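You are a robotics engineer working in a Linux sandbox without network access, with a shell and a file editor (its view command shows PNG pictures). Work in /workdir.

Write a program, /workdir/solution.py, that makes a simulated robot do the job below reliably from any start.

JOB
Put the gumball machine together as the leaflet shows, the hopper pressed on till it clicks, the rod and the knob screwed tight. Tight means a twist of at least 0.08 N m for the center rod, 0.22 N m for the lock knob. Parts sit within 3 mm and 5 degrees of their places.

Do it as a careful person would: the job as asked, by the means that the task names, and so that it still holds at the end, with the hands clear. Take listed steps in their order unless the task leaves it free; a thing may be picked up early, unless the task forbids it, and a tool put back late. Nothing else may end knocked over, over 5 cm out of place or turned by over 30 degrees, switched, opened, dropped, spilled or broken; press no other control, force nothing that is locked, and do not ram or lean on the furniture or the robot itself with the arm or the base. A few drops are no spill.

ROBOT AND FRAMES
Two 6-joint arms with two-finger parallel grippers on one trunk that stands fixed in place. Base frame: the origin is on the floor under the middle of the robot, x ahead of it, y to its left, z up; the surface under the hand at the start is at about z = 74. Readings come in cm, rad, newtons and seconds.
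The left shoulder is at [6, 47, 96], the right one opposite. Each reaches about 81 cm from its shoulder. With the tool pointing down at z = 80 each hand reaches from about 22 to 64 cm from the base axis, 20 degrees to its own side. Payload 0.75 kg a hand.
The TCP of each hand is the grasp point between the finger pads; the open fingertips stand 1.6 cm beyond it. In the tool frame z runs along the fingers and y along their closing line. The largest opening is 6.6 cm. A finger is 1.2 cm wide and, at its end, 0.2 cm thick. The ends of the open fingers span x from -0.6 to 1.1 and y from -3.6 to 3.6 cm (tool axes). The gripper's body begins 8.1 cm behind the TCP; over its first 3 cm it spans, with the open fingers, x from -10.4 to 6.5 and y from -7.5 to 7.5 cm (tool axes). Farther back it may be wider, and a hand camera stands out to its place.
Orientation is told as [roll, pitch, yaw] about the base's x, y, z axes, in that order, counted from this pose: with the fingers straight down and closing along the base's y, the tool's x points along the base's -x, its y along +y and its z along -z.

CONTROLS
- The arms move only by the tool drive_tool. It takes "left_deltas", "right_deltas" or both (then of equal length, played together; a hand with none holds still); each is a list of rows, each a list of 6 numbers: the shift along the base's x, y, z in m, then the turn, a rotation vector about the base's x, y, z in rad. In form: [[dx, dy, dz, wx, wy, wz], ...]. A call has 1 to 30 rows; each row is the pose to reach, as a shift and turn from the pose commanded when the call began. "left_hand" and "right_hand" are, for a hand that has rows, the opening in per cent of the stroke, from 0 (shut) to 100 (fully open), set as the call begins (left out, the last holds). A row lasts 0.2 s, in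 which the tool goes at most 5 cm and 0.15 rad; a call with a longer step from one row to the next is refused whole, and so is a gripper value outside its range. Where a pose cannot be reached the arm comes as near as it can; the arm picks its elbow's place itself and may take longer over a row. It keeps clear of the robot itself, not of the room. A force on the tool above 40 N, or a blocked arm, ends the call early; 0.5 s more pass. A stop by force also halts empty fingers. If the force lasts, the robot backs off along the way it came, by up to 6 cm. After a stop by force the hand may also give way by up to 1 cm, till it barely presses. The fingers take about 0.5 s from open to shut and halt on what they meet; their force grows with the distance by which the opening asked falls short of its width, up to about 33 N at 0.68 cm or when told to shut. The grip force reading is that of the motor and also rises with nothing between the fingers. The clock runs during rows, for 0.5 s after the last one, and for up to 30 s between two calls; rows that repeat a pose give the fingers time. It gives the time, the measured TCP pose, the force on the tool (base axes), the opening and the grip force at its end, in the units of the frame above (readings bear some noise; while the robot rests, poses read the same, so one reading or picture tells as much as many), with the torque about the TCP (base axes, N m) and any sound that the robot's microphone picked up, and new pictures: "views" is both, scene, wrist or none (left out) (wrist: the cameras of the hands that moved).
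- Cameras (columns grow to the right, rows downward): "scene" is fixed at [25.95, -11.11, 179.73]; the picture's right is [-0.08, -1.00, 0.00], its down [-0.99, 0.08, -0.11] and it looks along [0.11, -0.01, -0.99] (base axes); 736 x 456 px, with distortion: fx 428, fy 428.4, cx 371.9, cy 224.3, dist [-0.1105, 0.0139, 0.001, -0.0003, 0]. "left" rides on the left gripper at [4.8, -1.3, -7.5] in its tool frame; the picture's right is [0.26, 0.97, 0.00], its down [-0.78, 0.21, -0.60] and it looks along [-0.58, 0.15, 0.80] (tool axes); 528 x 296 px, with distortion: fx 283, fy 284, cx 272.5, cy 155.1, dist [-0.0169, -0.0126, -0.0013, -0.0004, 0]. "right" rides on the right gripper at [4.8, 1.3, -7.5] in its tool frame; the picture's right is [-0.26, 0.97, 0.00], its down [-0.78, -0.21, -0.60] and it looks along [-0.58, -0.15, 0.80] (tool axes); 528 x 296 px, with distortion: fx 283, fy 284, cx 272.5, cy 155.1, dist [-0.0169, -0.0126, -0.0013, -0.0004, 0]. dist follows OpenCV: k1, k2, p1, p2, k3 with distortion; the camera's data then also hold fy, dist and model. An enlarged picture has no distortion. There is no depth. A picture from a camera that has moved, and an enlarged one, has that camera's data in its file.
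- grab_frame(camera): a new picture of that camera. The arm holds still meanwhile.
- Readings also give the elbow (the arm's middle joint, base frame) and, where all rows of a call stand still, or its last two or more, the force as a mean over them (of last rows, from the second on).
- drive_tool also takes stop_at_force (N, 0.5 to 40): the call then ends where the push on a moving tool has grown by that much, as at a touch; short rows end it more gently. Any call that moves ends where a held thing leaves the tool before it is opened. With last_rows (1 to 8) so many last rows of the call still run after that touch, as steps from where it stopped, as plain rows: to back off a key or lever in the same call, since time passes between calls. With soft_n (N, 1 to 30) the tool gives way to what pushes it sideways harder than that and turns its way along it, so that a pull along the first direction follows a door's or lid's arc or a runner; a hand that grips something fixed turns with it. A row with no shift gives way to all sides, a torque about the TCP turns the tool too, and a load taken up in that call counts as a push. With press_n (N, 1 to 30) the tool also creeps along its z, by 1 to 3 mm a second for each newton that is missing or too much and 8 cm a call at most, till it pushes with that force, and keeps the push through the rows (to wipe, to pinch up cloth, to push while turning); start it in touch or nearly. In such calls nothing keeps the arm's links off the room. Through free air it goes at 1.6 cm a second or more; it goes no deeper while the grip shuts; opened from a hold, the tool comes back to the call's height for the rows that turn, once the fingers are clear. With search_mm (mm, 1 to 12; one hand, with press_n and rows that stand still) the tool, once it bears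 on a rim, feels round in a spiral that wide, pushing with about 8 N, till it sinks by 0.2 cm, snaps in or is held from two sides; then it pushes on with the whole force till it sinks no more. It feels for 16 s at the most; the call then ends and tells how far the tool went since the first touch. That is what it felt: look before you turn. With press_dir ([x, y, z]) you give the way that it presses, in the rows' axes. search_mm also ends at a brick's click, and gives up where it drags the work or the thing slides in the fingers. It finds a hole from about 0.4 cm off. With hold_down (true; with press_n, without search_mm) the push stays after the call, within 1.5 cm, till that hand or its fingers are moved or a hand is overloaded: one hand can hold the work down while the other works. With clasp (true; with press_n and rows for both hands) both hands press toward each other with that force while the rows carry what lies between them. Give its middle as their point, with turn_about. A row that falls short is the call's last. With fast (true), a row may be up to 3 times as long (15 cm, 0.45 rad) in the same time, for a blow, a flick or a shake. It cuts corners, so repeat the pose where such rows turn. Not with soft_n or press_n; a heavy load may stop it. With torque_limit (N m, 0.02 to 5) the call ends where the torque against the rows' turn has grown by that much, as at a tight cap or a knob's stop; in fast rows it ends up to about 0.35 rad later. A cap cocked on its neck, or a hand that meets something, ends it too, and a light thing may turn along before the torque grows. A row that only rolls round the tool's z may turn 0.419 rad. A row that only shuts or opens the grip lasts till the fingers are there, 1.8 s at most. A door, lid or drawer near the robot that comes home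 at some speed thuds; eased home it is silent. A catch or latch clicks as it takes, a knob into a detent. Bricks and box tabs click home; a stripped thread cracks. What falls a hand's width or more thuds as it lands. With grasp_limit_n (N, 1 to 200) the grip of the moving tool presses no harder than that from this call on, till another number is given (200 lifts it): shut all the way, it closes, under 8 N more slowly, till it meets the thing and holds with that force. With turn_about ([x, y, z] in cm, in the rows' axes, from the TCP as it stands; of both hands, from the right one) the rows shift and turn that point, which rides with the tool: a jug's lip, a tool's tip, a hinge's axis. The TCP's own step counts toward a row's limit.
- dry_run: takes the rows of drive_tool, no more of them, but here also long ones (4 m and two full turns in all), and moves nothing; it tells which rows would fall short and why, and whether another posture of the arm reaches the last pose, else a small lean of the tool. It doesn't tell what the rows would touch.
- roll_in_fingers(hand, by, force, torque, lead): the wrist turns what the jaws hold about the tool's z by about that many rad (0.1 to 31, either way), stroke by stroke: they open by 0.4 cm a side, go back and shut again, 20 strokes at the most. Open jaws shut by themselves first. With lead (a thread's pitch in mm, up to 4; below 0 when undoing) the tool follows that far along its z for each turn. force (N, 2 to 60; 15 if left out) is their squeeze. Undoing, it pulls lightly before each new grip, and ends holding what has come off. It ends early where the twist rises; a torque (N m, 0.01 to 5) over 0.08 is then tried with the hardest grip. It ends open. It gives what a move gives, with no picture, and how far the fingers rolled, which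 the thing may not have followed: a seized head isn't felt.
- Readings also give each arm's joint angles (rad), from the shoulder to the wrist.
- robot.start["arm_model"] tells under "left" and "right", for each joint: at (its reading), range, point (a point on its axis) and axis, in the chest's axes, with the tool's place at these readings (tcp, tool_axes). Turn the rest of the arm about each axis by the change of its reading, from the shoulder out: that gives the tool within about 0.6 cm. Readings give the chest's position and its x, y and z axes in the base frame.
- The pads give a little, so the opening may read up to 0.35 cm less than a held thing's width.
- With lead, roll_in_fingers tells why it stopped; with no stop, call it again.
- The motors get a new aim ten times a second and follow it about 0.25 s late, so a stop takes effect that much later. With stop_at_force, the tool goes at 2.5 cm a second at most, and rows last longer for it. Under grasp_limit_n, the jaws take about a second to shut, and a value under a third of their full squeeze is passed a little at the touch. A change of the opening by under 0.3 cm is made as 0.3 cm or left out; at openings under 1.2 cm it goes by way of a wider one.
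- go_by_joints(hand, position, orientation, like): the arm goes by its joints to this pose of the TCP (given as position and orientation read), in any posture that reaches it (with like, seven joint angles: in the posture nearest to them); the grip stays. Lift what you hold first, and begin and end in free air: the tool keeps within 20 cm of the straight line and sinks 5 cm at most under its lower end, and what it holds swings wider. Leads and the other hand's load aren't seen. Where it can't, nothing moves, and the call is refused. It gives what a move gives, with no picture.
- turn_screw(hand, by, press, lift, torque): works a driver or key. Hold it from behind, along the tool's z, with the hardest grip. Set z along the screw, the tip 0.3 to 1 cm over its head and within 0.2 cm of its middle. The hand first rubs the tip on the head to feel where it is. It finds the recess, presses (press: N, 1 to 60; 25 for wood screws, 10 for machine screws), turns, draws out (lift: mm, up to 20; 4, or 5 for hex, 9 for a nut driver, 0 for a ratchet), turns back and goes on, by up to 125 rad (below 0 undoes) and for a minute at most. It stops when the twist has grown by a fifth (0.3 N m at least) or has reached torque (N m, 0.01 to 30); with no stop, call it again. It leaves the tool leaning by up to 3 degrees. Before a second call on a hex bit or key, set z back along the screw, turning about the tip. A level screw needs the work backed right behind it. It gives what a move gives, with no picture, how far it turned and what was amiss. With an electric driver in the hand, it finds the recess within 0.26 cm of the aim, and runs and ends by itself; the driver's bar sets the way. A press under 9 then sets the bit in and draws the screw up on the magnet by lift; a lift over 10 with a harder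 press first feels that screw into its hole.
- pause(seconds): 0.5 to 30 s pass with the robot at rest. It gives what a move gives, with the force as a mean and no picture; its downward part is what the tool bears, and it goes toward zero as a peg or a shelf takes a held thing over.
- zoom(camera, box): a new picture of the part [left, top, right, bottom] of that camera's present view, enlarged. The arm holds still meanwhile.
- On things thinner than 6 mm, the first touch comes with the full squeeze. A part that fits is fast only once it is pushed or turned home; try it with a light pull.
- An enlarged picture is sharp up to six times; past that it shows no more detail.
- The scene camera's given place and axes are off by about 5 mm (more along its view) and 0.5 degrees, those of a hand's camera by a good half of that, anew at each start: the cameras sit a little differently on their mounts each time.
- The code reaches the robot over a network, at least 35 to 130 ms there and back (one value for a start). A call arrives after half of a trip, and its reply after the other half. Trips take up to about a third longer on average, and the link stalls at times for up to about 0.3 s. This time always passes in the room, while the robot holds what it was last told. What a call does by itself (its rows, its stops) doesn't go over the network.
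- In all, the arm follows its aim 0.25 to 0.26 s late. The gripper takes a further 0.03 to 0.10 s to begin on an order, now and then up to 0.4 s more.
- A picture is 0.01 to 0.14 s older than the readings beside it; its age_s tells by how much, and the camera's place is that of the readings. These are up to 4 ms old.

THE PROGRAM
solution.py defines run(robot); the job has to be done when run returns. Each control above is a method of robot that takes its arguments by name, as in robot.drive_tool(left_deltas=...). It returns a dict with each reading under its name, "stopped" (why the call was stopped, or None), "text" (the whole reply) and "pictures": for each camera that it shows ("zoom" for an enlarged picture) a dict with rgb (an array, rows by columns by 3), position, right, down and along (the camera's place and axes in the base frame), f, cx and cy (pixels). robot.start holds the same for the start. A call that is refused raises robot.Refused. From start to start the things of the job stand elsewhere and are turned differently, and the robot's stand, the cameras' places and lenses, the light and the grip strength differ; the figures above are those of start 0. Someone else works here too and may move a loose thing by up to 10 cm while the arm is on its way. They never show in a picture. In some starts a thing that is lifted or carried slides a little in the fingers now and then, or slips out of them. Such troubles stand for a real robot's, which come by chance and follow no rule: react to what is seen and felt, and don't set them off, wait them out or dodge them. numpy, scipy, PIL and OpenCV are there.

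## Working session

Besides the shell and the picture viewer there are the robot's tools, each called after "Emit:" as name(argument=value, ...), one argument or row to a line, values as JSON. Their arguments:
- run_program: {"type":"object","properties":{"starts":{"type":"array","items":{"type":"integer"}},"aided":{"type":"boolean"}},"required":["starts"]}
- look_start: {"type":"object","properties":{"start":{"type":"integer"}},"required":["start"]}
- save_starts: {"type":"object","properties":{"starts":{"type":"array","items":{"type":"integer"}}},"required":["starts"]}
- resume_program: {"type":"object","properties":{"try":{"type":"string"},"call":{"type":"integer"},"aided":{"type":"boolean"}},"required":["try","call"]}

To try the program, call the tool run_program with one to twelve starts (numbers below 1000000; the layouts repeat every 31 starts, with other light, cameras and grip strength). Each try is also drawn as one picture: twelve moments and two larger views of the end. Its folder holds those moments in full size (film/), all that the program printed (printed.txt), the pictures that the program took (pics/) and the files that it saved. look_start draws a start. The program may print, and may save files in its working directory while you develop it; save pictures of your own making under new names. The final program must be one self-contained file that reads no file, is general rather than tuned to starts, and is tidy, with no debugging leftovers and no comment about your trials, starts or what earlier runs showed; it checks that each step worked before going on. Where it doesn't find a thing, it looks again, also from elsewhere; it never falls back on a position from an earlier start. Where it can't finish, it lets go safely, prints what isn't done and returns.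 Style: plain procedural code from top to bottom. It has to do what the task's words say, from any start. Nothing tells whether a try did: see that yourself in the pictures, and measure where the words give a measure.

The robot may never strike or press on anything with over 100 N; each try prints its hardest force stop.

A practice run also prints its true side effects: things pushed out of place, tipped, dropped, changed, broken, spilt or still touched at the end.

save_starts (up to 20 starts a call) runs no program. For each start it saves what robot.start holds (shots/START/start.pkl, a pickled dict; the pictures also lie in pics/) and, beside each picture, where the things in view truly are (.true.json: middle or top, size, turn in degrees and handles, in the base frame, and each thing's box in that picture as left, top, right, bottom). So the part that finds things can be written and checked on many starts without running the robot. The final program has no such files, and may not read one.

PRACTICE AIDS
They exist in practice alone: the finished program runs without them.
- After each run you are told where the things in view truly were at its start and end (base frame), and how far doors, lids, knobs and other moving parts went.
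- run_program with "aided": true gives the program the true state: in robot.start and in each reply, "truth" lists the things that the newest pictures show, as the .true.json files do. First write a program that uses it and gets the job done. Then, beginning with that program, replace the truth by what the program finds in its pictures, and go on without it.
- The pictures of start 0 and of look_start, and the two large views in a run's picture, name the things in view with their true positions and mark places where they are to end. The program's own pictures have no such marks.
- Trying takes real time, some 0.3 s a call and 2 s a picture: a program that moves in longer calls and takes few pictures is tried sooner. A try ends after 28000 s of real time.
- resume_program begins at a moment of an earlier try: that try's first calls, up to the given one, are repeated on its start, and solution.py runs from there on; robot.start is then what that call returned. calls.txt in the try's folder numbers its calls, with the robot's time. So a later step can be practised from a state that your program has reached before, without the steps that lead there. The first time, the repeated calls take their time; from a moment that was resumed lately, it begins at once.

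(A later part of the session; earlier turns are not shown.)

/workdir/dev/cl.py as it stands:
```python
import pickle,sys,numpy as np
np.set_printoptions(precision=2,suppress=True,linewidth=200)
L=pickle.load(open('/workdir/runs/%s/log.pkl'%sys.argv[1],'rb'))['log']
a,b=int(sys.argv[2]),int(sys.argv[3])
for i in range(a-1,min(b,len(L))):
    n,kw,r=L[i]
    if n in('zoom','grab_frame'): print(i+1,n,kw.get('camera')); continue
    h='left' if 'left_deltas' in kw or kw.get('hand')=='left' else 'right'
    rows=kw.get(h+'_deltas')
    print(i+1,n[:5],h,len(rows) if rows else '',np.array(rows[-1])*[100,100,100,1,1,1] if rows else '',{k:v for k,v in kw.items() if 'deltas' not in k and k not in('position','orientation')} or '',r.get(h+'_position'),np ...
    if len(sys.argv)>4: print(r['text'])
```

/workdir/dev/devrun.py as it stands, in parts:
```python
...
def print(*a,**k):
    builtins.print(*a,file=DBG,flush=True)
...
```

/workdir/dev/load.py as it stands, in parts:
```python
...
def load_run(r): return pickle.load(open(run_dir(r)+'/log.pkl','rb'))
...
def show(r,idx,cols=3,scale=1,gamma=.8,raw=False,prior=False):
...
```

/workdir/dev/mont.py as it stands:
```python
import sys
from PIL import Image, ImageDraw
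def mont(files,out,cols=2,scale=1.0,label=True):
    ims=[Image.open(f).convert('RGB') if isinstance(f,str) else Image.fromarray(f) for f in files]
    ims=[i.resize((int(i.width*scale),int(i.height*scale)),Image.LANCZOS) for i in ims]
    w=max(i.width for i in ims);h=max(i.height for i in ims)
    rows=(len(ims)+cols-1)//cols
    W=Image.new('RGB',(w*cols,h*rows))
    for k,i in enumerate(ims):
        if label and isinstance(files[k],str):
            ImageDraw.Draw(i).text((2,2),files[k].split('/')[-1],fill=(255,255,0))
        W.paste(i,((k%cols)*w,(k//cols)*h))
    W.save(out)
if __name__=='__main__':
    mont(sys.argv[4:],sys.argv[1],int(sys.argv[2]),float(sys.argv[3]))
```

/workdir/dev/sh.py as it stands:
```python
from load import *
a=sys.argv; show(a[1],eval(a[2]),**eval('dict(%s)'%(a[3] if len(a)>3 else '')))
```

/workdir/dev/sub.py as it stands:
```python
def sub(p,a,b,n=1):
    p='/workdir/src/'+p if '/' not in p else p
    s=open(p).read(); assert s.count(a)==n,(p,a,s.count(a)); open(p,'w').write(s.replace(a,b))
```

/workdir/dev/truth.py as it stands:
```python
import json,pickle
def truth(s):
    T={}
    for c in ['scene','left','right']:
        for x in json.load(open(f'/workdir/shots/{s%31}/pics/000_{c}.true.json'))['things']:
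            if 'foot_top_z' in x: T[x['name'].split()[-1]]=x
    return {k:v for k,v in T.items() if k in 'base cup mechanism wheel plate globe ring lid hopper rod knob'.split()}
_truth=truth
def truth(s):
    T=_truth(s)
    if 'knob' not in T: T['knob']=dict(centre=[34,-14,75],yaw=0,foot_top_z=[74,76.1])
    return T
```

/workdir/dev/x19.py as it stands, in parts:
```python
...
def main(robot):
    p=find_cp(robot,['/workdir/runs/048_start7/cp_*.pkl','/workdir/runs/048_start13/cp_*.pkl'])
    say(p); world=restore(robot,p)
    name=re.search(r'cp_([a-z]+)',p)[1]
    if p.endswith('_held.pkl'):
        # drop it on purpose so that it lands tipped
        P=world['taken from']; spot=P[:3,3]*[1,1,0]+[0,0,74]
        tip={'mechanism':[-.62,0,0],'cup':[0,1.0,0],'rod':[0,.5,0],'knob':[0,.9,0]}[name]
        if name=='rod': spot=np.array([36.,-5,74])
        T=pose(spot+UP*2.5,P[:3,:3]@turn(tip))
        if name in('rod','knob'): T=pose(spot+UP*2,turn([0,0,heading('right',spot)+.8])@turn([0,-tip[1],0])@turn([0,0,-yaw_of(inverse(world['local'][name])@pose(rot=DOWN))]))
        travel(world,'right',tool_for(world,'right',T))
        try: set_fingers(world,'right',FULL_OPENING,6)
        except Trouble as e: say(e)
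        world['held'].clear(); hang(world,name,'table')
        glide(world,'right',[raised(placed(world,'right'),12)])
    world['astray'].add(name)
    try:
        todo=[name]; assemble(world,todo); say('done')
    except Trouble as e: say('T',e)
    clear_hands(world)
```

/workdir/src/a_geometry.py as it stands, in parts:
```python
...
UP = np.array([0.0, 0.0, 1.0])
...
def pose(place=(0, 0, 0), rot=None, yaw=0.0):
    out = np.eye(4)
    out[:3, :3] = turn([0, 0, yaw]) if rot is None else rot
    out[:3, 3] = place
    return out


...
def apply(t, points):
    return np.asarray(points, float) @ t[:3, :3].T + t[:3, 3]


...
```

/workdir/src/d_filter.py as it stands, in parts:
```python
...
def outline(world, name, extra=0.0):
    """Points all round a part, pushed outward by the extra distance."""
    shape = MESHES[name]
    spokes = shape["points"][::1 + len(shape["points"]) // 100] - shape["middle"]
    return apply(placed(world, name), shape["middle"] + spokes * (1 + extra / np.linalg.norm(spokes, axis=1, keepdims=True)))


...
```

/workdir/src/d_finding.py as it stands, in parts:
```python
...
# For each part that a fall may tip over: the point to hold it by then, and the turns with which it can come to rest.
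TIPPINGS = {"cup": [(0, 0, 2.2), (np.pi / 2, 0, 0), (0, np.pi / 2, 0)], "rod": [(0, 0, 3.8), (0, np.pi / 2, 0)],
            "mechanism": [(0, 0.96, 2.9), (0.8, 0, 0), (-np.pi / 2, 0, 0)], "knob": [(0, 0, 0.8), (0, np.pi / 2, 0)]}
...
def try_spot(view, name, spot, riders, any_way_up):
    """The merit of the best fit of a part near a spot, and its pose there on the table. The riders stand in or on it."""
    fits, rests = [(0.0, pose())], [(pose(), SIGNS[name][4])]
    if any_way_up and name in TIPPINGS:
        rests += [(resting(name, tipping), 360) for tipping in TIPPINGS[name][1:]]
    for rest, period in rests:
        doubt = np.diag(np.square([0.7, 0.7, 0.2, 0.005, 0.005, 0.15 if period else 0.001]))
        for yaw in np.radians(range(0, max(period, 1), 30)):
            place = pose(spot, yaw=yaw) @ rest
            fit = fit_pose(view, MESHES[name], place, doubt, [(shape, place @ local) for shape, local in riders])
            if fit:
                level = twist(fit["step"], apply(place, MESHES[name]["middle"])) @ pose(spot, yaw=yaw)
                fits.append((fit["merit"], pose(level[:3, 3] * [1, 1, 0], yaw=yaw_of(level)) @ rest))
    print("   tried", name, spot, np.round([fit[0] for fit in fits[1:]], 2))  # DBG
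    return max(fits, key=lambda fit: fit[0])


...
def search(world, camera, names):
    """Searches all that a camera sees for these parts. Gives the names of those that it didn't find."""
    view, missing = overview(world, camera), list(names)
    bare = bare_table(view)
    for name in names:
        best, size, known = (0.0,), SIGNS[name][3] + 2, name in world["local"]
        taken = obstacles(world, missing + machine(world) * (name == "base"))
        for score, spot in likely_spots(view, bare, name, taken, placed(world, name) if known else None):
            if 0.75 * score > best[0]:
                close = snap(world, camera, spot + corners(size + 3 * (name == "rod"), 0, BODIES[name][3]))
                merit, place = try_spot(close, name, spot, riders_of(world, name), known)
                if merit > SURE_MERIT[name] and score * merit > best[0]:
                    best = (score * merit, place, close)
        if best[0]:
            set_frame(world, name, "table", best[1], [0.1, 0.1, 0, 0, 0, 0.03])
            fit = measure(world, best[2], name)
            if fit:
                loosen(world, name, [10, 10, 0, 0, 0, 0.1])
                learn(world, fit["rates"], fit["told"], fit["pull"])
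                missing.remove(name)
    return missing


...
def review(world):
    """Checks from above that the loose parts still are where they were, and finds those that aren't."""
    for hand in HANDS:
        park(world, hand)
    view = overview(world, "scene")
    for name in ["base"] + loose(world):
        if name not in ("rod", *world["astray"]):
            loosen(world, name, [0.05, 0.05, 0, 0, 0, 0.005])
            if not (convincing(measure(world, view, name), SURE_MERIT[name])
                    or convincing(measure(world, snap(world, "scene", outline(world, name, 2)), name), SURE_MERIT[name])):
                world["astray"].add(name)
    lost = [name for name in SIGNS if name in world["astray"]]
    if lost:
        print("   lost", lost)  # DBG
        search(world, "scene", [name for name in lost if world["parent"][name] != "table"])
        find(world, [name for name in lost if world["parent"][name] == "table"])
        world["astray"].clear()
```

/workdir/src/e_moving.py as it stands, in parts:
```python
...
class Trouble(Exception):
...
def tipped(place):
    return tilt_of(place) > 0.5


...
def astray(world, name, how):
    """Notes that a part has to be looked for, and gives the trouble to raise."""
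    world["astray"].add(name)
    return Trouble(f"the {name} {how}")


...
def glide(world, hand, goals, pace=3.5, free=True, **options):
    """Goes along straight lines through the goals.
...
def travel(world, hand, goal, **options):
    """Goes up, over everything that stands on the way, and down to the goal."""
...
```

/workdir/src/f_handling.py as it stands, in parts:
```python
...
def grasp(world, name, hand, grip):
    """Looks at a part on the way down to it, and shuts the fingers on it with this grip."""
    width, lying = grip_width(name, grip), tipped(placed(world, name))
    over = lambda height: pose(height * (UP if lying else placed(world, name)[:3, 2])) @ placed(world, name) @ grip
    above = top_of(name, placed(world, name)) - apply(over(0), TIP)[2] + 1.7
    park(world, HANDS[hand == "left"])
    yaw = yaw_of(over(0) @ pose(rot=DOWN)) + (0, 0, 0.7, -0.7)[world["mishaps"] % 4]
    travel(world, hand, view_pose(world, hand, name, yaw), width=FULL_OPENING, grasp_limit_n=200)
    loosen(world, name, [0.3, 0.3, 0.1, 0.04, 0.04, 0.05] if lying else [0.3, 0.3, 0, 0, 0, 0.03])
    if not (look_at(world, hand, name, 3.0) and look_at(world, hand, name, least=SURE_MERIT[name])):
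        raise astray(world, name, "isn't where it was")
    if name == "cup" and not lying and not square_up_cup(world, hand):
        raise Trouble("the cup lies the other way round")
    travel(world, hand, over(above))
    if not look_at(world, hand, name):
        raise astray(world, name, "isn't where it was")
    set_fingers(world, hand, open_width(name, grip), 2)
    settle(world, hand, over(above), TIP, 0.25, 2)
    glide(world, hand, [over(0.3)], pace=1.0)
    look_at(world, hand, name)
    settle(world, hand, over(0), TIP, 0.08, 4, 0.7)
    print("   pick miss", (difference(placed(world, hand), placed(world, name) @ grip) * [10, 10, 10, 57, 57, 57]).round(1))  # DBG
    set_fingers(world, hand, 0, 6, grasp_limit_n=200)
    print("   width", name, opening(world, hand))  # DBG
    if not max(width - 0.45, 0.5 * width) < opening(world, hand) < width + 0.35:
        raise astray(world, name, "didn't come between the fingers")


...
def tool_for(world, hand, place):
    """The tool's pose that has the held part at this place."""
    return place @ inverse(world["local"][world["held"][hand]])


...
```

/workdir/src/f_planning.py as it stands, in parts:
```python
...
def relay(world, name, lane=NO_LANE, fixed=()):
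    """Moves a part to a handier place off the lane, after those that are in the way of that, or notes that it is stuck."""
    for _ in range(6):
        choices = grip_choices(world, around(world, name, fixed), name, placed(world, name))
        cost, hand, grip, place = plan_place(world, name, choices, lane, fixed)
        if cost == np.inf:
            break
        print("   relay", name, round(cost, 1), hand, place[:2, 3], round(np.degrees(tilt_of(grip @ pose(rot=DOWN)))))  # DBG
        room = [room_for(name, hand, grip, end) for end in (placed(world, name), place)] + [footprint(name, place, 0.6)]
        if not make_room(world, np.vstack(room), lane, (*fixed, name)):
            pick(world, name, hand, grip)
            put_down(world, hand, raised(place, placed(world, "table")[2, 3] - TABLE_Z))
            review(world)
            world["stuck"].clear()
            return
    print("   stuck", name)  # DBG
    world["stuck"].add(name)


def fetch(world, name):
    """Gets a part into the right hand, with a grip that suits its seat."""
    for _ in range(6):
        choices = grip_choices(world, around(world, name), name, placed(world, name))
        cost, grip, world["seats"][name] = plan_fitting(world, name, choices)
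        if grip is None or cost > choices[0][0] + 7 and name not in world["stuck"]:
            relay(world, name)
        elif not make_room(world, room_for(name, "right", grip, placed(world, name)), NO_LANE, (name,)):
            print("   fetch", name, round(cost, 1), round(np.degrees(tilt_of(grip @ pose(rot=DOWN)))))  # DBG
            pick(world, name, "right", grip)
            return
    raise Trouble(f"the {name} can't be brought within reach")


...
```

Emit:
resume_program(
  try="048_start13",
  call=196,
  aided=true,
)

```text
start 13: the program ran to its end; ended at 441 s after 85 calls; force stops 0; side effects: none; picture: runs/053_start13/film.png
truly, at the start (base frame, cm): machine base middle [53.2, -13.6, 78.5], turned -86.0 degrees; coin cup middle [50.1, 13.5, 75.9], turned 56.0 degrees; coin mechanism middle [30.6, 13.9, 76.2], turned 9.0 degrees; candy wheel middle [35.8, -10.1, 75.2], turned 79.0 degrees; brush plate middle [52.5, 3.9, 74.8], turned -111.0 degrees; globe middle [51.2, -46.5, 78.8], turned -148.0 degrees; sealing ring middle [26.2, -22.9, 74.6], turned -44.0 degrees; machine lid middle [33.8, -38.0, 75.5], turned 124.0 degrees; hopper middle [36.2, 2.9, 76.5], turned 163.0 degrees; center rod middle [53.3, -27.5, 79.9], turned 90.0 degrees; lock knob middle [36.6, -22.9, 75.0], turned 148.0 degrees; green plug middle [41.7, -61.3, 74.6], turned -90.0 degrees
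truly, at the end (base frame, cm): machine base middle [46.4, -16.2, 78.5], turned -88.0 degrees; coin cup middle [47.3, -16.1, 80.1], turned -88.0 degrees; coin mechanism middle [41.2, -16.4, 80.7], turned -89.0 degrees; candy wheel middle [28.2, -49.6, 75.2], turned 24.0 degrees; brush plate middle [52.5, 3.9, 74.8], turned -111.0 degrees; globe middle [51.2, -46.5, 78.8], turned -148.0 degrees; sealing ring middle [26.2, -22.9, 74.6], turned -44.0 degrees; machine lid middle [33.8, -38.0, 75.5], turned 124.0 degrees; hopper middle [36.2, 2.9, 76.5], turned 163.0 degrees; center rod middle [53.3, -27.5, 79.9], turned 90.0 degrees; lock knob middle [36.6, -22.9, 75.0], turned 148.0 degrees; green lead middle [31.0, -66.5, 74.3]; green plug middle [41.7, -61.3, 74.6], turned -90.0 degrees; green plug middle [41.7, -71.7, 74.6], turned -90.0 degrees; green tray middle [46.6, 44.5, 75.4], turned -90.0 degrees; blue plug middle [41.8, -78.3, 74.6], turned -90.0 degrees
/workdir/runs/048_start13/cp_mechanism_held.pkl
done
```

Emit:
resume_program(
  try="048_start13",
  call=460,
  aided=true,
)

```text
start 13: the program ran to its end; ended at 726 s after 16 calls; force stops 0; side effects: none; picture: runs/054_start13/film.png
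truly, at the start (base frame, cm): machine base middle [53.2, -13.6, 78.5], turned -86.0 degrees; coin cup middle [50.1, 13.5, 75.9], turned 56.0 degrees; coin mechanism middle [30.6, 13.9, 76.2], turned 9.0 degrees; candy wheel middle [35.8, -10.1, 75.2], turned 79.0 degrees; brush plate middle [52.5, 3.9, 74.8], turned -111.0 degrees; globe middle [51.2, -46.5, 78.8], turned -148.0 degrees; sealing ring middle [26.2, -22.9, 74.6], turned -44.0 degrees; machine lid middle [33.8, -38.0, 75.5], turned 124.0 degrees; hopper middle [36.2, 2.9, 76.5], turned 163.0 degrees; center rod middle [53.3, -27.5, 79.9], turned 90.0 degrees; lock knob middle [36.6, -22.9, 75.0], turned 148.0 degrees; green plug middle [41.7, -61.3, 74.6], turned -90.0 degrees
truly, at the end (base frame, cm): machine base middle [46.1, -16.5, 78.5], turned -88.0 degrees; coin mechanism middle [40.9, -16.7, 80.6], turned -88.0 degrees; candy wheel middle [46.1, -16.5, 84.9], turned 39.0 degrees; brush plate middle [45.9, -16.5, 85.3], turned -91.0 degrees; globe middle [51.2, -46.5, 78.8], turned -148.0 degrees; sealing ring middle [26.2, -22.9, 74.6], turned -44.0 degrees; machine lid middle [33.8, -38.0, 75.5], turned 124.0 degrees; hopper middle [46.1, -16.5, 85.0], turned 91.0 degrees; center rod middle [29.4, -57.9, 79.5], turned 7.0 degrees; lock knob middle [36.6, -22.9, 75.0], turned 148.0 degrees; green lead middle [31.0, -66.5, 74.3]; green plug middle [41.7, -61.3, 74.6], turned -90.0 degrees; green plug middle [41.7, -71.7, 74.6], turned -90.0 degrees; green tray middle [46.6, 44.5, 75.4], turned -90.0 degrees; blue plug middle [41.8, -78.3, 74.6], turned -90.0 degrees; price flag middle [63.8, 50.0, 78.8], turned -90.0 degrees
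/workdir/runs/048_start13/cp_rod2.pkl
T the rod can't be brought within reach
```

```bash
cd /workdir; cut -c1-200 runs/054_start13/dbg.txt | grep -v "scene" | head -40; dev/py dev/cl.py 054_start13 1 8 | cut -c1-200; for r in 052_start7 053_start13; do grep "tried\|relay\|fetch\|width\|trying" runs/$r/dbg.txt | cut -c1-250; done
```

```text
/workdir/runs/048_start13/cp_rod2.pkl
T 705.9
CHECKPOINT rod 460
   lost ['rod']
   #6 drive_tool: heard: thud
   obs5 #7 right rod n203 m0.17 s6 [-10.1  -6.8  -0.3   3.7  -7.6   3.3]
   tried rod [ 68.25 -29.75  74.  ] [0.38 0.36 0.37 0.27 0.44 0.51 0.52 0.22 0.35 0.26 0.38 0.4  0.28 0.34]
   stuck rod
   stuck rod
   stuck rod
   stuck rod
   stuck rod
   stuck rod
rod: the rod can't be brought within reach; trying again
T 722.0
CHECKPOINT rod2 471
   stuck rod
   stuck rod
   stuck rod
   stuck rod
   stuck rod
   stuck rod
rod: the rod can't be brought within reach; trying again
T 722.0
CHECKPOINT rod3 472
   stuck rod
   stuck rod
   stuck rod
   stuck rod
   stuck rod
   stuck rod
rod: the rod can't be brought within reach; trying again
T 722.0
CHECKPOINT rod4 473
   stuck rod
   stuck rod
   stuck rod
   stuck rod
   stuck rod
   stuck rod
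1 drive right 4 [0. 0. 0. 0. 0. 0.] {'right_hand': 19.242424242424242} [53.4, -27.47, 83.97] [ 0.39  0.69  0.    1.27 -0.01  1.19 -0.73] [ 1.  1. -2.]  
2 drive right 22 [-24.99 -30.58  20.2    0.01   0.02  -1.46]  [29.47, -57.91, 106.38] [-0.42 -0.32  0.    1.89 -0.02  1.58 -0.09] [ 3. -0.  0.]  
3 go_by right   {'hand': 'right'} [29.46, -57.91, 106.38] [-0.42 -0.32  0.    1.89 -0.02  1.58 -0.09] [ 2. -1. -1.]  
4 zoom scene
5 zoom scene
6 drive right 15 [ 19.83  29.62 -16.5    0.     0.02   0.83] {'right_hand': 100.0} [48.75, -28.47, 90.03] [ 0.41  0.46  0.    1.45 -0.02  1.24 -0.07] [-4. -2.  0.] thud 
7 zoom right
8 drive right 17 [-19.8  -29.65  16.2   -0.    -0.01  -0.82]  [29.56, -57.93, 106.11] [-0.42 -0.32  0.    1.9  -0.02  1.58 -0.09] [ 2. -2.  1.]  
   tried mechanism [ 51.75 -15.5   74.  ] [0.18 0.24 0.24 0.2  0.33 0.24 0.21 0.26 0.2  0.18 0.29 0.29 0.29 0.31 0.26 0.31 0.68 0.7  0.27 0.36 0.36 0.25 0.3  0.25 0.23 0.41 0.34 0.24 0.4  0.39 0.22 0.41 0.33 0.24 0.42 0.42]
   relay mechanism 7.7 right [ 37.25 -28.25] 46
   width mechanism 5.56
   fetch mechanism 1.2 0
   width mechanism 2.3
   tried mechanism [27.5 -8.  74. ] [0.64 0.62 0.34 0.17 0.19 0.15 0.22 0.38 0.18 0.19 0.18 0.2  0.27 0.31 0.23 0.24 0.25 0.19 0.29 0.31 0.21 0.21 0.22 0.19 0.44 0.45 0.21 0.22 0.24 0.23 0.27 0.35 0.19 0.23 0.31 0.2 ]
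   fetch mechanism 0.9 0
   width mechanism 2.3
```

```bash
cd /workdir; ls runs/054_start13/pics | head; dev/py - <<'EOF'
from load import *
O=load_run('054_start13')['obs']
print([(i,o['name'],o['view']['camera']) for i,o in enumerate(O)][:12])
show('054_start13',[0,6],cols=2)
EOF
```

```text
515_zoom.json
515_zoom.png
516_zoom.json
516_zoom.png
518_zoom.json
518_zoom.png
521_zoom.json
521_zoom.png
522_zoom.json
522_zoom.png
[(0, 'base', 'scene'), (1, 'globe', 'scene'), (2, 'ring', 'scene'), (3, 'lid', 'scene'), (4, 'knob', 'scene'), (5, 'rod', 'right'), (6, 'rod', 'scene'), (7, 'base', 'scene'), (8, 'globe', 'scene'), (9, 'ring', 'scene'), (10, 'lid', 'scene'), (11, 'knob', 'scene')]
```

View /tmp/a.png

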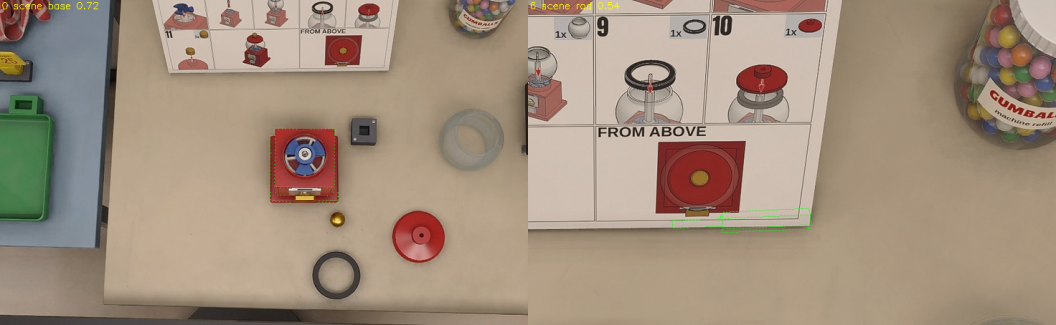

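```bash
cd /workdir; dev/py - <<'EOF'
from sub import sub
sub('d_finding.py','''fits.append((fit["merit"], pose(level''','''fits.append((fit["merit"] - 0.1 * tipped(rest), pose(level''')
sub('d_finding.py','''            if 0.75 * score > best[0]:''','''            if 0.75 * score > best[0] and (name != "rod" or spot[0] < world["back"] - 1):''')
sub('d_finding.py','''        world["astray"].clear()
''','''        world["astray"].clear()
        world["back"] = max([world["back"]] + [outline(world, name)[:, 0].max() + 1.5 for name in lost])
''')
sub('f_planning.py','''raise Trouble(f"the {name} can't be brought within reach")''','''world["stuck"].clear()
    raise astray(world, name, "can't be brought within reach")''')
sub('dev/x19.py',"[-.62,0,0]","[-.9,0,0]")
sub('dev/x19.py',"spot+UP*2.5","spot+UP*1.5")
sub('dev/x19.py',"'/workdir/runs/048_start13/cp_*.pkl'","'/workdir/runs/048_start13/cp_*.pkl','/workdir/runs/048_start30/cp_*.pkl'")
sub('dev/x19.py',"if name=='rod': spot=np.array([36.,-5,74])","if name=='rod': spot=np.array([36.,2,74])")
EOF
dev/mk.sh dev/xlib4.py dev/x19.py
```

```text
(no output)
```

Emit:
resume_program(
  try="048_start7",
  call=180,
  aided=true,
)

```text
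start 7: the program ran to its end; ended at 285 s after 2 calls; force stops 0; side effects: none; picture: runs/055_start7/film.png
truly, at the start (base frame, cm): machine base middle [45.3, -9.2, 78.5], turned -180.0 degrees; coin cup middle [32.0, -19.3, 75.9], turned 37.0 degrees; coin mechanism middle [44.9, 8.3, 76.2], turned 177.0 degrees; candy wheel middle [65.5, 4.1, 75.2], turned 86.0 degrees; brush plate middle [52.7, 11.9, 74.8], turned 90.0 degrees; globe middle [47.0, -44.4, 78.8], turned -177.0 degrees; sealing ring middle [30.6, 8.0, 74.6], turned 131.0 degrees; machine lid middle [31.2, -42.0, 75.5], turned -152.0 degrees; hopper middle [63.5, -17.2, 76.5], turned 167.0 degrees; center rod middle [58.3, -27.5, 79.9], turned 90.0 degrees; lock knob middle [42.5, -21.2, 75.0], turned 57.0 degrees
truly, at the end (base frame, cm): machine base middle [33.1, -6.9, 78.5], turned 179.0 degrees; coin cup middle [33.1, -7.6, 80.1], turned -1.0 degrees; coin mechanism middle [51.6, -15.8, 75.9], turned 131.0 degrees; brush plate middle [52.7, 11.9, 74.8], turned 90.0 degrees; globe middle [47.0, -44.4, 78.8], turned -177.0 degrees; sealing ring middle [30.6, 8.0, 74.6], turned 131.0 degrees; machine lid middle [31.2, -42.0, 75.5], turned -152.0 degrees; hopper middle [63.5, -17.2, 76.5], turned 167.0 degrees; center rod middle [58.3, -27.5, 79.9], turned 90.0 degrees; lock knob middle [42.5, -21.2, 75.0], turned 57.0 degrees; gumball machine leaflet middle [83.2, -16.3, 87.3], turned -91.0 degrees; green tray middle [51.6, 44.5, 75.4], turned -90.0 degrees
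/workdir/runs/048_start7/cp_mechanism_held.pkl
Proxy(robot))
         ~~~~^^^^^^^^^^^^^^
  File "solution.py", line 2078, in main
    travel(world,'right',tool_for(world,'right',T))
    ~~~~~~^^^^^^^^^^^^^^^^^^^^^^^^^^^^^^^^^^^^^^^^^
  File "solution.py", line 1119, in travel
    glide(world, hand, goals + [goal], **options)
    ~~~~~^^^^^^^^^^^^^^^^^^^^^^^^^^^^^^^^^^^^^^^^
  File "solution.py", line 1073, in glide
    reply = drive(world, hand, aims, **options)
  File "solution.py", line 1024, in drive
    check_grip(world, hand, reply)
    ~~~~~~~~~~^^^^^^^^^^^^^^^^^^^^
  File "solution.py", line 1036, in check_grip
    raise astray(world, name, "slipped out of the fingers")
<run_path>.Trouble: the mechanism slipped out of the fingers
```

Emit:
resume_program(
  try="048_start30",
  call=588,
  aided=true,
)

```text
start 30: the program ran to its end; ended at 1383 s after 220 calls; force stops 0; side effects: none; picture: runs/056_start30/film.png
truly, at the start (base frame, cm): machine base middle [46.7, 2.0, 78.5], turned -6.0 degrees; coin cup middle [36.6, 24.1, 75.9], turned 77.0 degrees; coin mechanism middle [32.1, 5.6, 76.2], turned -60.0 degrees; candy wheel middle [44.1, 15.5, 75.2], turned 95.0 degrees; brush plate middle [63.0, -9.7, 74.8], turned 79.0 degrees; globe middle [61.5, -28.4, 78.8], turned 180.0 degrees; sealing ring middle [33.1, -9.8, 74.6], turned 89.0 degrees; machine lid middle [38.4, -23.2, 75.5], turned 70.0 degrees; hopper middle [57.2, 18.0, 76.5], turned 29.0 degrees; center rod middle [58.3, -17.5, 79.9], turned 90.0 degrees; lock knob middle [43.1, -13.4, 75.0], turned 35.0 degrees; green plug middle [46.8, -51.3, 74.6], turned -90.0 degrees
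truly, at the end (base frame, cm): machine base middle [44.1, -27.7, 78.5], turned -2.0 degrees; coin cup middle [44.2, -27.0, 80.1], turned 178.0 degrees; coin mechanism middle [44.0, -32.8, 80.7], turned -2.0 degrees; candy wheel middle [44.1, -27.7, 84.9], turned 55.0 degrees; brush plate middle [44.2, -28.0, 85.3], turned -4.0 degrees; globe middle [61.5, -28.4, 78.8], turned 180.0 degrees; sealing ring middle [33.1, -9.8, 74.6], turned 89.0 degrees; machine lid middle [34.5, 11.3, 75.5], turned 106.0 degrees; hopper middle [44.1, -27.7, 85.0], turned -2.0 degrees; center rod middle [44.1, -27.7, 91.8], turned -2.0 degrees; lock knob middle [30.4, -22.6, 75.0], turned 140.0 degrees; green lead middle [36.1, -56.5, 74.3]; green plug middle [46.8, -61.7, 74.6], turned -90.0 degrees; green plug middle [46.8, -51.3, 74.6], turned -90.0 degrees; blue plug middle [46.8, -68.3, 74.6], turned -90.0 degrees; green tray middle [51.6, 54.5, 75.4], turned -90.0 degrees
/workdir/runs/048_start30/cp_rod_held.pkl
done
```

```bash
cd /workdir; for r in 055_start7 056_start30; do grep "tried\|relay\|fetch\|width\|trying\|stuck\|#.*drive\|lowered\|inspected\|right rod" runs/$r/dbg.txt | cut -c1-250 | head -40; done
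```

```text
   #1 drive_tool: stopped in row 4 (right hand): the held thing left the tool; the commanded pose is now the measured one
   obs6 #12 right rod n102 m0.20 s26 [-22.6  -0.5  -0.6  -1.6 -21.8  10.8]
   tried rod [38.75 -2.   74.  ] [0.42 0.44 0.15 0.15 0.19 0.52 0.51 0.27 0.17 0.23 0.27 0.64 0.64 0.23]
   tried rod [38.25 -7.25 74.  ] [0.51 0.54 0.26 0.23 0.29 0.41 0.44 0.27 0.26 0.23 0.28 0.29 0.38 0.25]
   relay rod 55.0 right [38.5 -4.5] 90
   obs8 #20 right rod n294 m0.55 s11 [-2.3  3.2  5.7 -0.9  3.   0.9]
   obs9 #21 right rod n365 m0.52 s4 [-0.4  1.8  3.1 -0.1  0.7 -0.1]
   obs10 #23 right rod n342 m0.54 s13 [-0.   2.3  4.5 -0.4  1.6  0. ]
   obs11 #27 right rod n396 m0.51 s12 [ 0.7  1.   2.9  0.1  1.1 -0.1]
   width rod 0.0
rod: the rod didn't come between the fingers; trying again
   obs18 #41 right rod n123 m0.10 s15 [-18.5  -0.9  -0.1   1.3 -16.2  10.3]
   tried rod [40.   -1.75 74.  ] [0.42 0.43 0.13 0.15 0.23 0.51 0.51 0.36 0.11 0.13 0.23 0.63 0.63 0.2 ]
   fetch rod 4.1 43
   obs20 #48 right rod n285 m0.61 s3 [-2.6  3.  -2.8  1.2  1.9  0.7]
   obs21 #49 right rod n373 m0.53 s2 [-0.1  1.4 -2.5  0.9  0.7  0.2]
   obs22 #51 right rod n120 m0.50 s6 [-0.2 -2.3  3.2 -1.1 -0.5  0. ]
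   obs23 #55 right rod n361 m0.39 s3 [-0.7  0.1 -0.1 -0.3  0.1 -0.2]
   width rod 1.46
   obs24 #63 right rod n298 m0.52 s4 [-0.1  2.8 -2.1  0.2  2.7  0.6]
   obs25 #63 right rod n293 m0.67 s8 [ 0.5 -1.8 -0.8 -5.5 20.3 -0.1]
   obs26 #63 right rod n293 m0.67 s8 [ 0.5 -1.8 -0.8 -5.5 20.3 -0.1]
   obs27 #68 right rod n316 m0.75 s3 [-0.3  0.3  1.2  0.4  0.5  2.8]
   obs28 #68 right rod n286 m0.72 s0 [-0.1  0.4  1.3  0.8 -0.4  3.2]
   obs29 #68 right rod n316 m0.75 s3 [-0.3  0.3  1.2  0.4  0.5  2.8]
   obs43 #72 right rod n272 m0.79 s1 [ 0.2  0.   0.6  0.1 -0.   0.4]
   obs44 #72 right rod n269 m0.79 s0 [ 0.4  0.   0.8  0.2 -0.4  0.6]
   obs45 #72 right rod n272 m0.79 s1 [ 0.2  0.   0.6  0.1 -0.   0.4]
   obs59 #77 right rod n270 m0.77 s0 [ 0.1  0.   0.4  0.   0.  -0. ]
   obs60 #77 right rod n265 m0.77 s0 [ 0.2  0.1  0.6  0.   0.1 -0.1]
   obs61 #77 right rod n270 m0.77 s0 [ 0.1  0.   0.4  0.   0.  -0. ]
   obs75 #87 right rod n272 m0.75 s0 [0.2 0.  0.4 0.  0.1 0. ]
   obs76 #87 right rod n271 m0.75 s0 [ 0.2  0.   0.6  0.   0.2 -0.1]
   obs77 #87 right rod n272 m0.75 s0 [0.2 0.  0.4 0.  0.1 0. ]
   obs91 #90 right rod n270 m0.76 s0 [ 0.2  0.   0.5 -0.   0.1 -0. ]
   obs92 #90 right rod n267 m0.77 s0 [ 0.2  0.1  0.7  0.   0.1 -0.1]
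   obs93 #90 right rod n270 m0.76 s0 [ 0.2  0.   0.5 -0.   0.1 -0. ]
   obs107 #97 right rod n270 m0.76 s3 [-0.   0.   1.6  0.2 -0.5  0.4]
   obs108 #97 right rod n285 m0.72 s0 [-0.4 -0.1  1.6 -0.3  1.1  0.8]
   obs109 #97 right rod n270 m0.76 s3 [-0.   0.   1.6  0.2 -0.5  0.4]
   lowered rod [-0.3  0.   0.6  0.1 -0.2  0.7] TRUE [0. 0.] foot 12.9 yaw 1 tilt 0 w 1.53
```

```bash
cd /workdir; dev/py dev/sh.py 056_start30 "[7,9,10,11,21,23]" "gamma=.8"; dev/py - <<'EOF'
from load import *
L=load_run('056_start30')['log']
for i in (10,19,26,29,31,33,47,54,58,61):
    t=L[i][2].get('truth')
    for x in (t if isinstance(t,list) else t['things']):
        if x['name'].endswith('rod'): print(i+1,x['centre'],x['yaw'],x.get('tilt'),x.get('foot_top_z'),L[i][2].get('right_position'))
O=load_run('056_start30')['obs']
for i in (8,9,10,11,20,21,23): print(apply(O[i]['before'],[0,0,5.5]), O[i]['before'][:3,2])
EOF
```

```text
11 [38.4, -3.9, 74.7] -161.0 91 [73.5, 75.9] [54.15, -17.75, 89.77]
20 [38.4, -3.9, 74.7] -161.0 91 [73.5, 75.9] None
27 [38.4, -3.9, 74.7] -161.0 91 [73.5, 75.9] None
30 [38.4, -3.9, 74.7] -161.0 91 [73.5, 75.9] [38.32, -1.79, 75.94]
32 [39.6, -3.5, 74.7] -73.0 91 [73.8, 75.6] [38.8, -1.25, 76.93]
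34 [39.6, -3.5, 74.7] -73.0 91 [73.8, 75.6] [33.45, -40.25, 105.69]
48 [39.6, -3.5, 74.7] -73.0 91 [73.8, 75.6] None
55 [39.6, -3.5, 74.7] -73.0 91 [73.8, 75.6] None
59 [39.6, -3.5, 74.7] -73.0 91 [73.8, 75.6] [38.64, -1.83, 74.92]
62 [40.3, -3.4, 78.6] -152.0 91 [77.6, 79.5] [39.17, -1.85, 78.76]
[39.12 -4.13 74.95] [ 0.28 -0.96 -0.  ]
[38.95 -4.02 75.09] [ 0.3  -0.96 -0.  ]
[38.92 -3.97 75.11] [ 0.29 -0.96 -0.  ]
[38.91 -3.89 75.23] [ 0.3  -0.96 -0.  ]
[40.32 -3.72 74.94] [ 0.26 -0.97 -0.  ]
[40.08 -3.48 74.76] [ 0.27 -0.96 -0.03]
[40.06 -3.54 74.82] [ 0.27 -0.96 -0.03]
```

View /tmp/a.png

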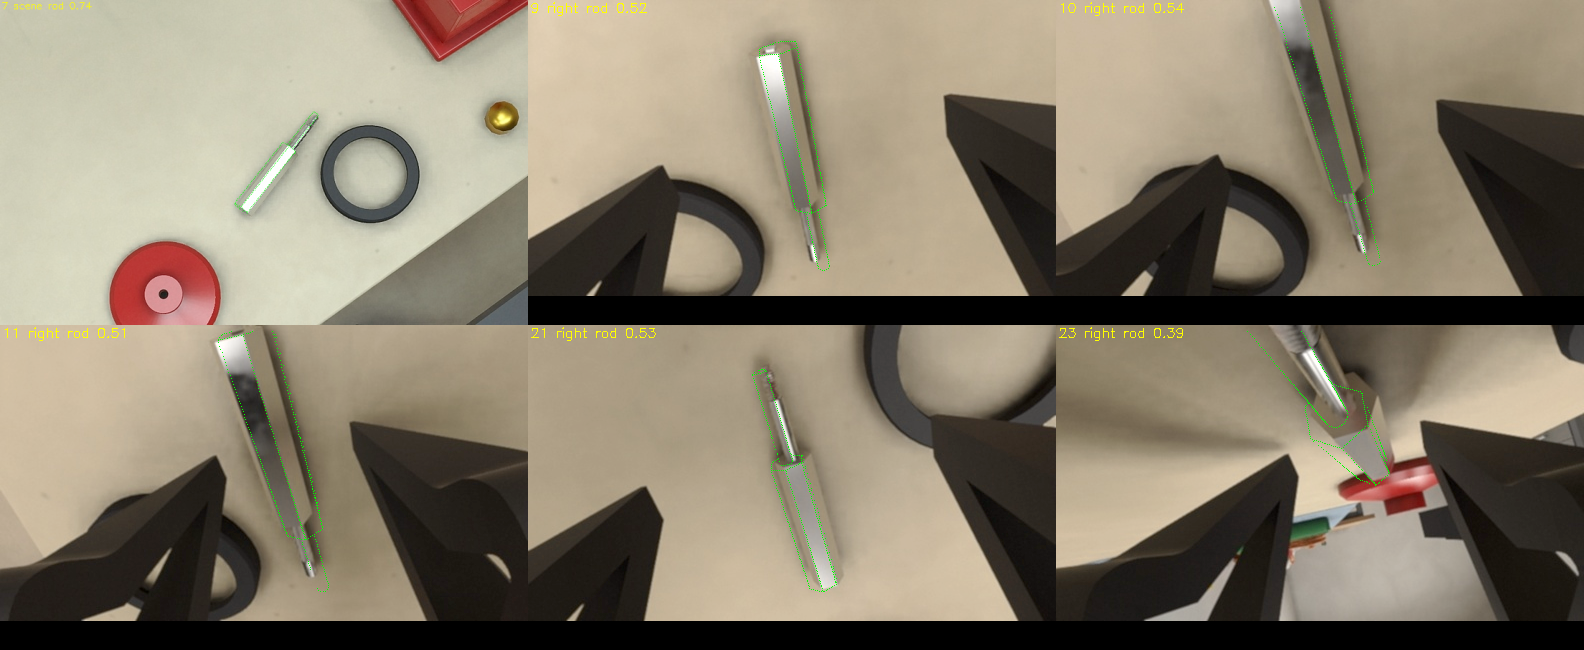

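```bash
cd /workdir; dev/py - <<'EOF'
from sub import sub
sub('d_finding.py','"rod": [(0, 0, 3.8), (0, np.pi / 2, 0)]','"rod": [(0, 0, 3.8), (np.pi / 2, 0, 0)]')
sub('f_handling.py','[0.3, 0.3, 0.1, 0.04, 0.04, 0.05] if lying else [0.3, 0.3, 0, 0, 0, 0.03]','[0.3, 0.3, 0, 0.02 * lying, 0.02 * lying, 0.03]')
sub('dev/x19.py',"""        travel(world,'right',tool_for(world,'right',T))
        try: set""","""        try: glide(world,'right',[tool_for(world,'right',T)]) if name!='rod' else travel(world,'right',tool_for(world,'right',T)); set""")
sub('dev/x19.py',"spot+UP*1.5","spot+UP*2.2")
EOF
dev/mk.sh dev/xlib4.py dev/x19.py
```

```text
(no output)
```

Emit:
resume_program(
  try="048_start30",
  call=249,
  aided=true,
)

```text
start 30: the program ran to its end; ended at 748 s after 198 calls; force stops 0; side effects: none; picture: runs/057_start30/film.png
truly, at the start (base frame, cm): machine base middle [46.7, 2.0, 78.5], turned -6.0 degrees; coin cup middle [36.6, 24.1, 75.9], turned 77.0 degrees; coin mechanism middle [32.1, 5.6, 76.2], turned -60.0 degrees; candy wheel middle [44.1, 15.5, 75.2], turned 95.0 degrees; brush plate middle [63.0, -9.7, 74.8], turned 79.0 degrees; globe middle [61.5, -28.4, 78.8], turned 180.0 degrees; sealing ring middle [33.1, -9.8, 74.6], turned 89.0 degrees; machine lid middle [38.4, -23.2, 75.5], turned 70.0 degrees; hopper middle [57.2, 18.0, 76.5], turned 29.0 degrees; center rod middle [58.3, -17.5, 79.9], turned 90.0 degrees; lock knob middle [43.1, -13.4, 75.0], turned 35.0 degrees; green plug middle [46.8, -51.3, 74.6], turned -90.0 degrees
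truly, at the end (base frame, cm): machine base middle [44.6, -27.5, 78.5], turned -4.0 degrees; coin cup middle [44.8, -26.7, 80.1], turned 176.0 degrees; coin mechanism middle [44.3, -32.7, 80.6], turned -4.0 degrees; candy wheel middle [44.1, 15.5, 75.2], turned 95.0 degrees; brush plate middle [63.0, -9.7, 74.8], turned 79.0 degrees; globe middle [61.5, -28.4, 78.8], turned 180.0 degrees; sealing ring middle [33.1, -9.9, 74.6], turned 89.0 degrees; machine lid middle [34.5, 11.3, 75.5], turned 106.0 degrees; hopper middle [57.2, 18.0, 76.5], turned 29.0 degrees; center rod middle [58.3, -17.5, 79.9], turned 90.0 degrees; lock knob middle [30.4, -22.6, 75.0], turned 140.0 degrees; green lead middle [36.1, -56.5, 74.3]; green plug middle [46.8, -61.7, 74.6], turned -90.0 degrees; green plug middle [46.8, -51.3, 74.6], turned -90.0 degrees; blue plug middle [46.8, -68.3, 74.6], turned -90.0 degrees; green tray middle [51.6, 54.5, 75.4], turned -90.0 degrees
/workdir/runs/048_start30/cp_mechanism_held.pkl
done
```

Emit:
resume_program(
  try="048_start30",
  call=189,
  aided=true,
)

```text
start 30: the program ran to its end; ended at 363 s after 56 calls; force stops 0; side effects: gum cash is still touched; picture: runs/058_start30/film.png
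truly, at the start (base frame, cm): machine base middle [46.7, 2.0, 78.5], turned -6.0 degrees; coin cup middle [36.6, 24.1, 75.9], turned 77.0 degrees; coin mechanism middle [32.1, 5.6, 76.2], turned -60.0 degrees; candy wheel middle [44.1, 15.5, 75.2], turned 95.0 degrees; brush plate middle [63.0, -9.7, 74.8], turned 79.0 degrees; globe middle [61.5, -28.4, 78.8], turned 180.0 degrees; sealing ring middle [33.1, -9.8, 74.6], turned 89.0 degrees; machine lid middle [38.4, -23.2, 75.5], turned 70.0 degrees; hopper middle [57.2, 18.0, 76.5], turned 29.0 degrees; center rod middle [58.3, -17.5, 79.9], turned 90.0 degrees; lock knob middle [43.1, -13.4, 75.0], turned 35.0 degrees; green plug middle [46.8, -51.3, 74.6], turned -90.0 degrees
truly, at the end (base frame, cm): machine base middle [44.6, -27.5, 78.5], turned -4.0 degrees; coin cup middle [30.4, -12.6, 84.6], turned 67.0 degrees; coin mechanism middle [30.2, 0.7, 76.2], turned 179.0 degrees; candy wheel middle [44.1, 15.5, 75.2], turned 95.0 degrees; brush plate middle [63.0, -9.7, 74.8], turned 79.0 degrees; globe middle [61.5, -28.4, 78.8], turned 180.0 degrees; sealing ring middle [33.1, -9.8, 74.6], turned 89.0 degrees; machine lid middle [34.5, 11.3, 75.5], turned 106.0 degrees; hopper middle [57.2, 18.0, 76.5], turned 29.0 degrees; center rod middle [58.3, -17.5, 79.9], turned 90.0 degrees; lock knob middle [30.4, -22.6, 75.0], turned 140.0 degrees; green tray middle [51.6, 54.5, 75.4], turned -90.0 degrees; green plug middle [46.8, -51.3, 74.6], turned -90.0 degrees
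/workdir/runs/048_start30/cp_cup_held.pkl
the right hand can't reach where it should
Traceback (most recent call last):
  File "solution.py", line 2028, in run
    try: main(Proxy(robot))
         ~~~~^^^^^^^^^^^^^^
  File "solution.py", line 2081, in main
    glide(world,'right',[raised(placed(world,'right'),12)])
    ~~~~~^^^^^^^^^^^^^^^^^^^^^^^^^^^^^^^^^^^^^^^^^^^^^^^^^^
  File "solution.py", line 1073, in glide
    reply = drive(world, hand, aims, **options)
  File "solution.py", line 1027, in drive
    raise Trouble(f"the {hand} hand can't reach where it should")
<run_path>.Trouble: the right hand can't reach where it should
```

Emit:
resume_program(
  try="048_start30",
  call=959,
  aided=true,
)

```text
start 30: the program ran to its end; ended at 1829 s after 151 calls; force stops 0; side effects: gum knob on the floor; picture: runs/059_start30/film.png
truly, at the start (base frame, cm): machine base middle [46.7, 2.0, 78.5], turned -6.0 degrees; coin cup middle [36.6, 24.1, 75.9], turned 77.0 degrees; coin mechanism middle [32.1, 5.6, 76.2], turned -60.0 degrees; candy wheel middle [44.1, 15.5, 75.2], turned 95.0 degrees; brush plate middle [63.0, -9.7, 74.8], turned 79.0 degrees; globe middle [61.5, -28.4, 78.8], turned 180.0 degrees; sealing ring middle [33.1, -9.8, 74.6], turned 89.0 degrees; machine lid middle [38.4, -23.2, 75.5], turned 70.0 degrees; hopper middle [57.2, 18.0, 76.5], turned 29.0 degrees; center rod middle [58.3, -17.5, 79.9], turned 90.0 degrees; lock knob middle [43.1, -13.4, 75.0], turned 35.0 degrees; green plug middle [46.8, -51.3, 74.6], turned -90.0 degrees
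truly, at the end (base frame, cm): machine base middle [44.1, -27.7, 78.5], turned -2.0 degrees; candy wheel middle [44.2, -27.7, 84.9], turned 55.0 degrees; brush plate middle [44.2, -28.1, 85.3], turned -4.0 degrees; globe middle [44.3, -27.7, 88.4], turned 133.0 degrees; sealing ring middle [44.2, -27.7, 93.1], turned 72.0 degrees; machine lid middle [44.2, -27.7, 94.6], turned 78.0 degrees; hopper middle [44.1, -27.7, 85.0], turned -2.0 degrees; center rod middle [44.1, -27.7, 91.8], turned 118.0 degrees; green lead middle [36.1, -56.5, 74.3]; green plug middle [46.8, -61.7, 74.6], turned -90.0 degrees; green plug middle [46.8, -51.3, 74.6], turned -90.0 degrees; blue plug middle [46.8, -68.3, 74.6], turned -90.0 degrees; green tray middle [51.6, 54.5, 75.4], turned -90.0 degrees
/workdir/runs/048_start30/cp_knob_held.pkl
the right hand was stopped on its way
T not found: knob
```

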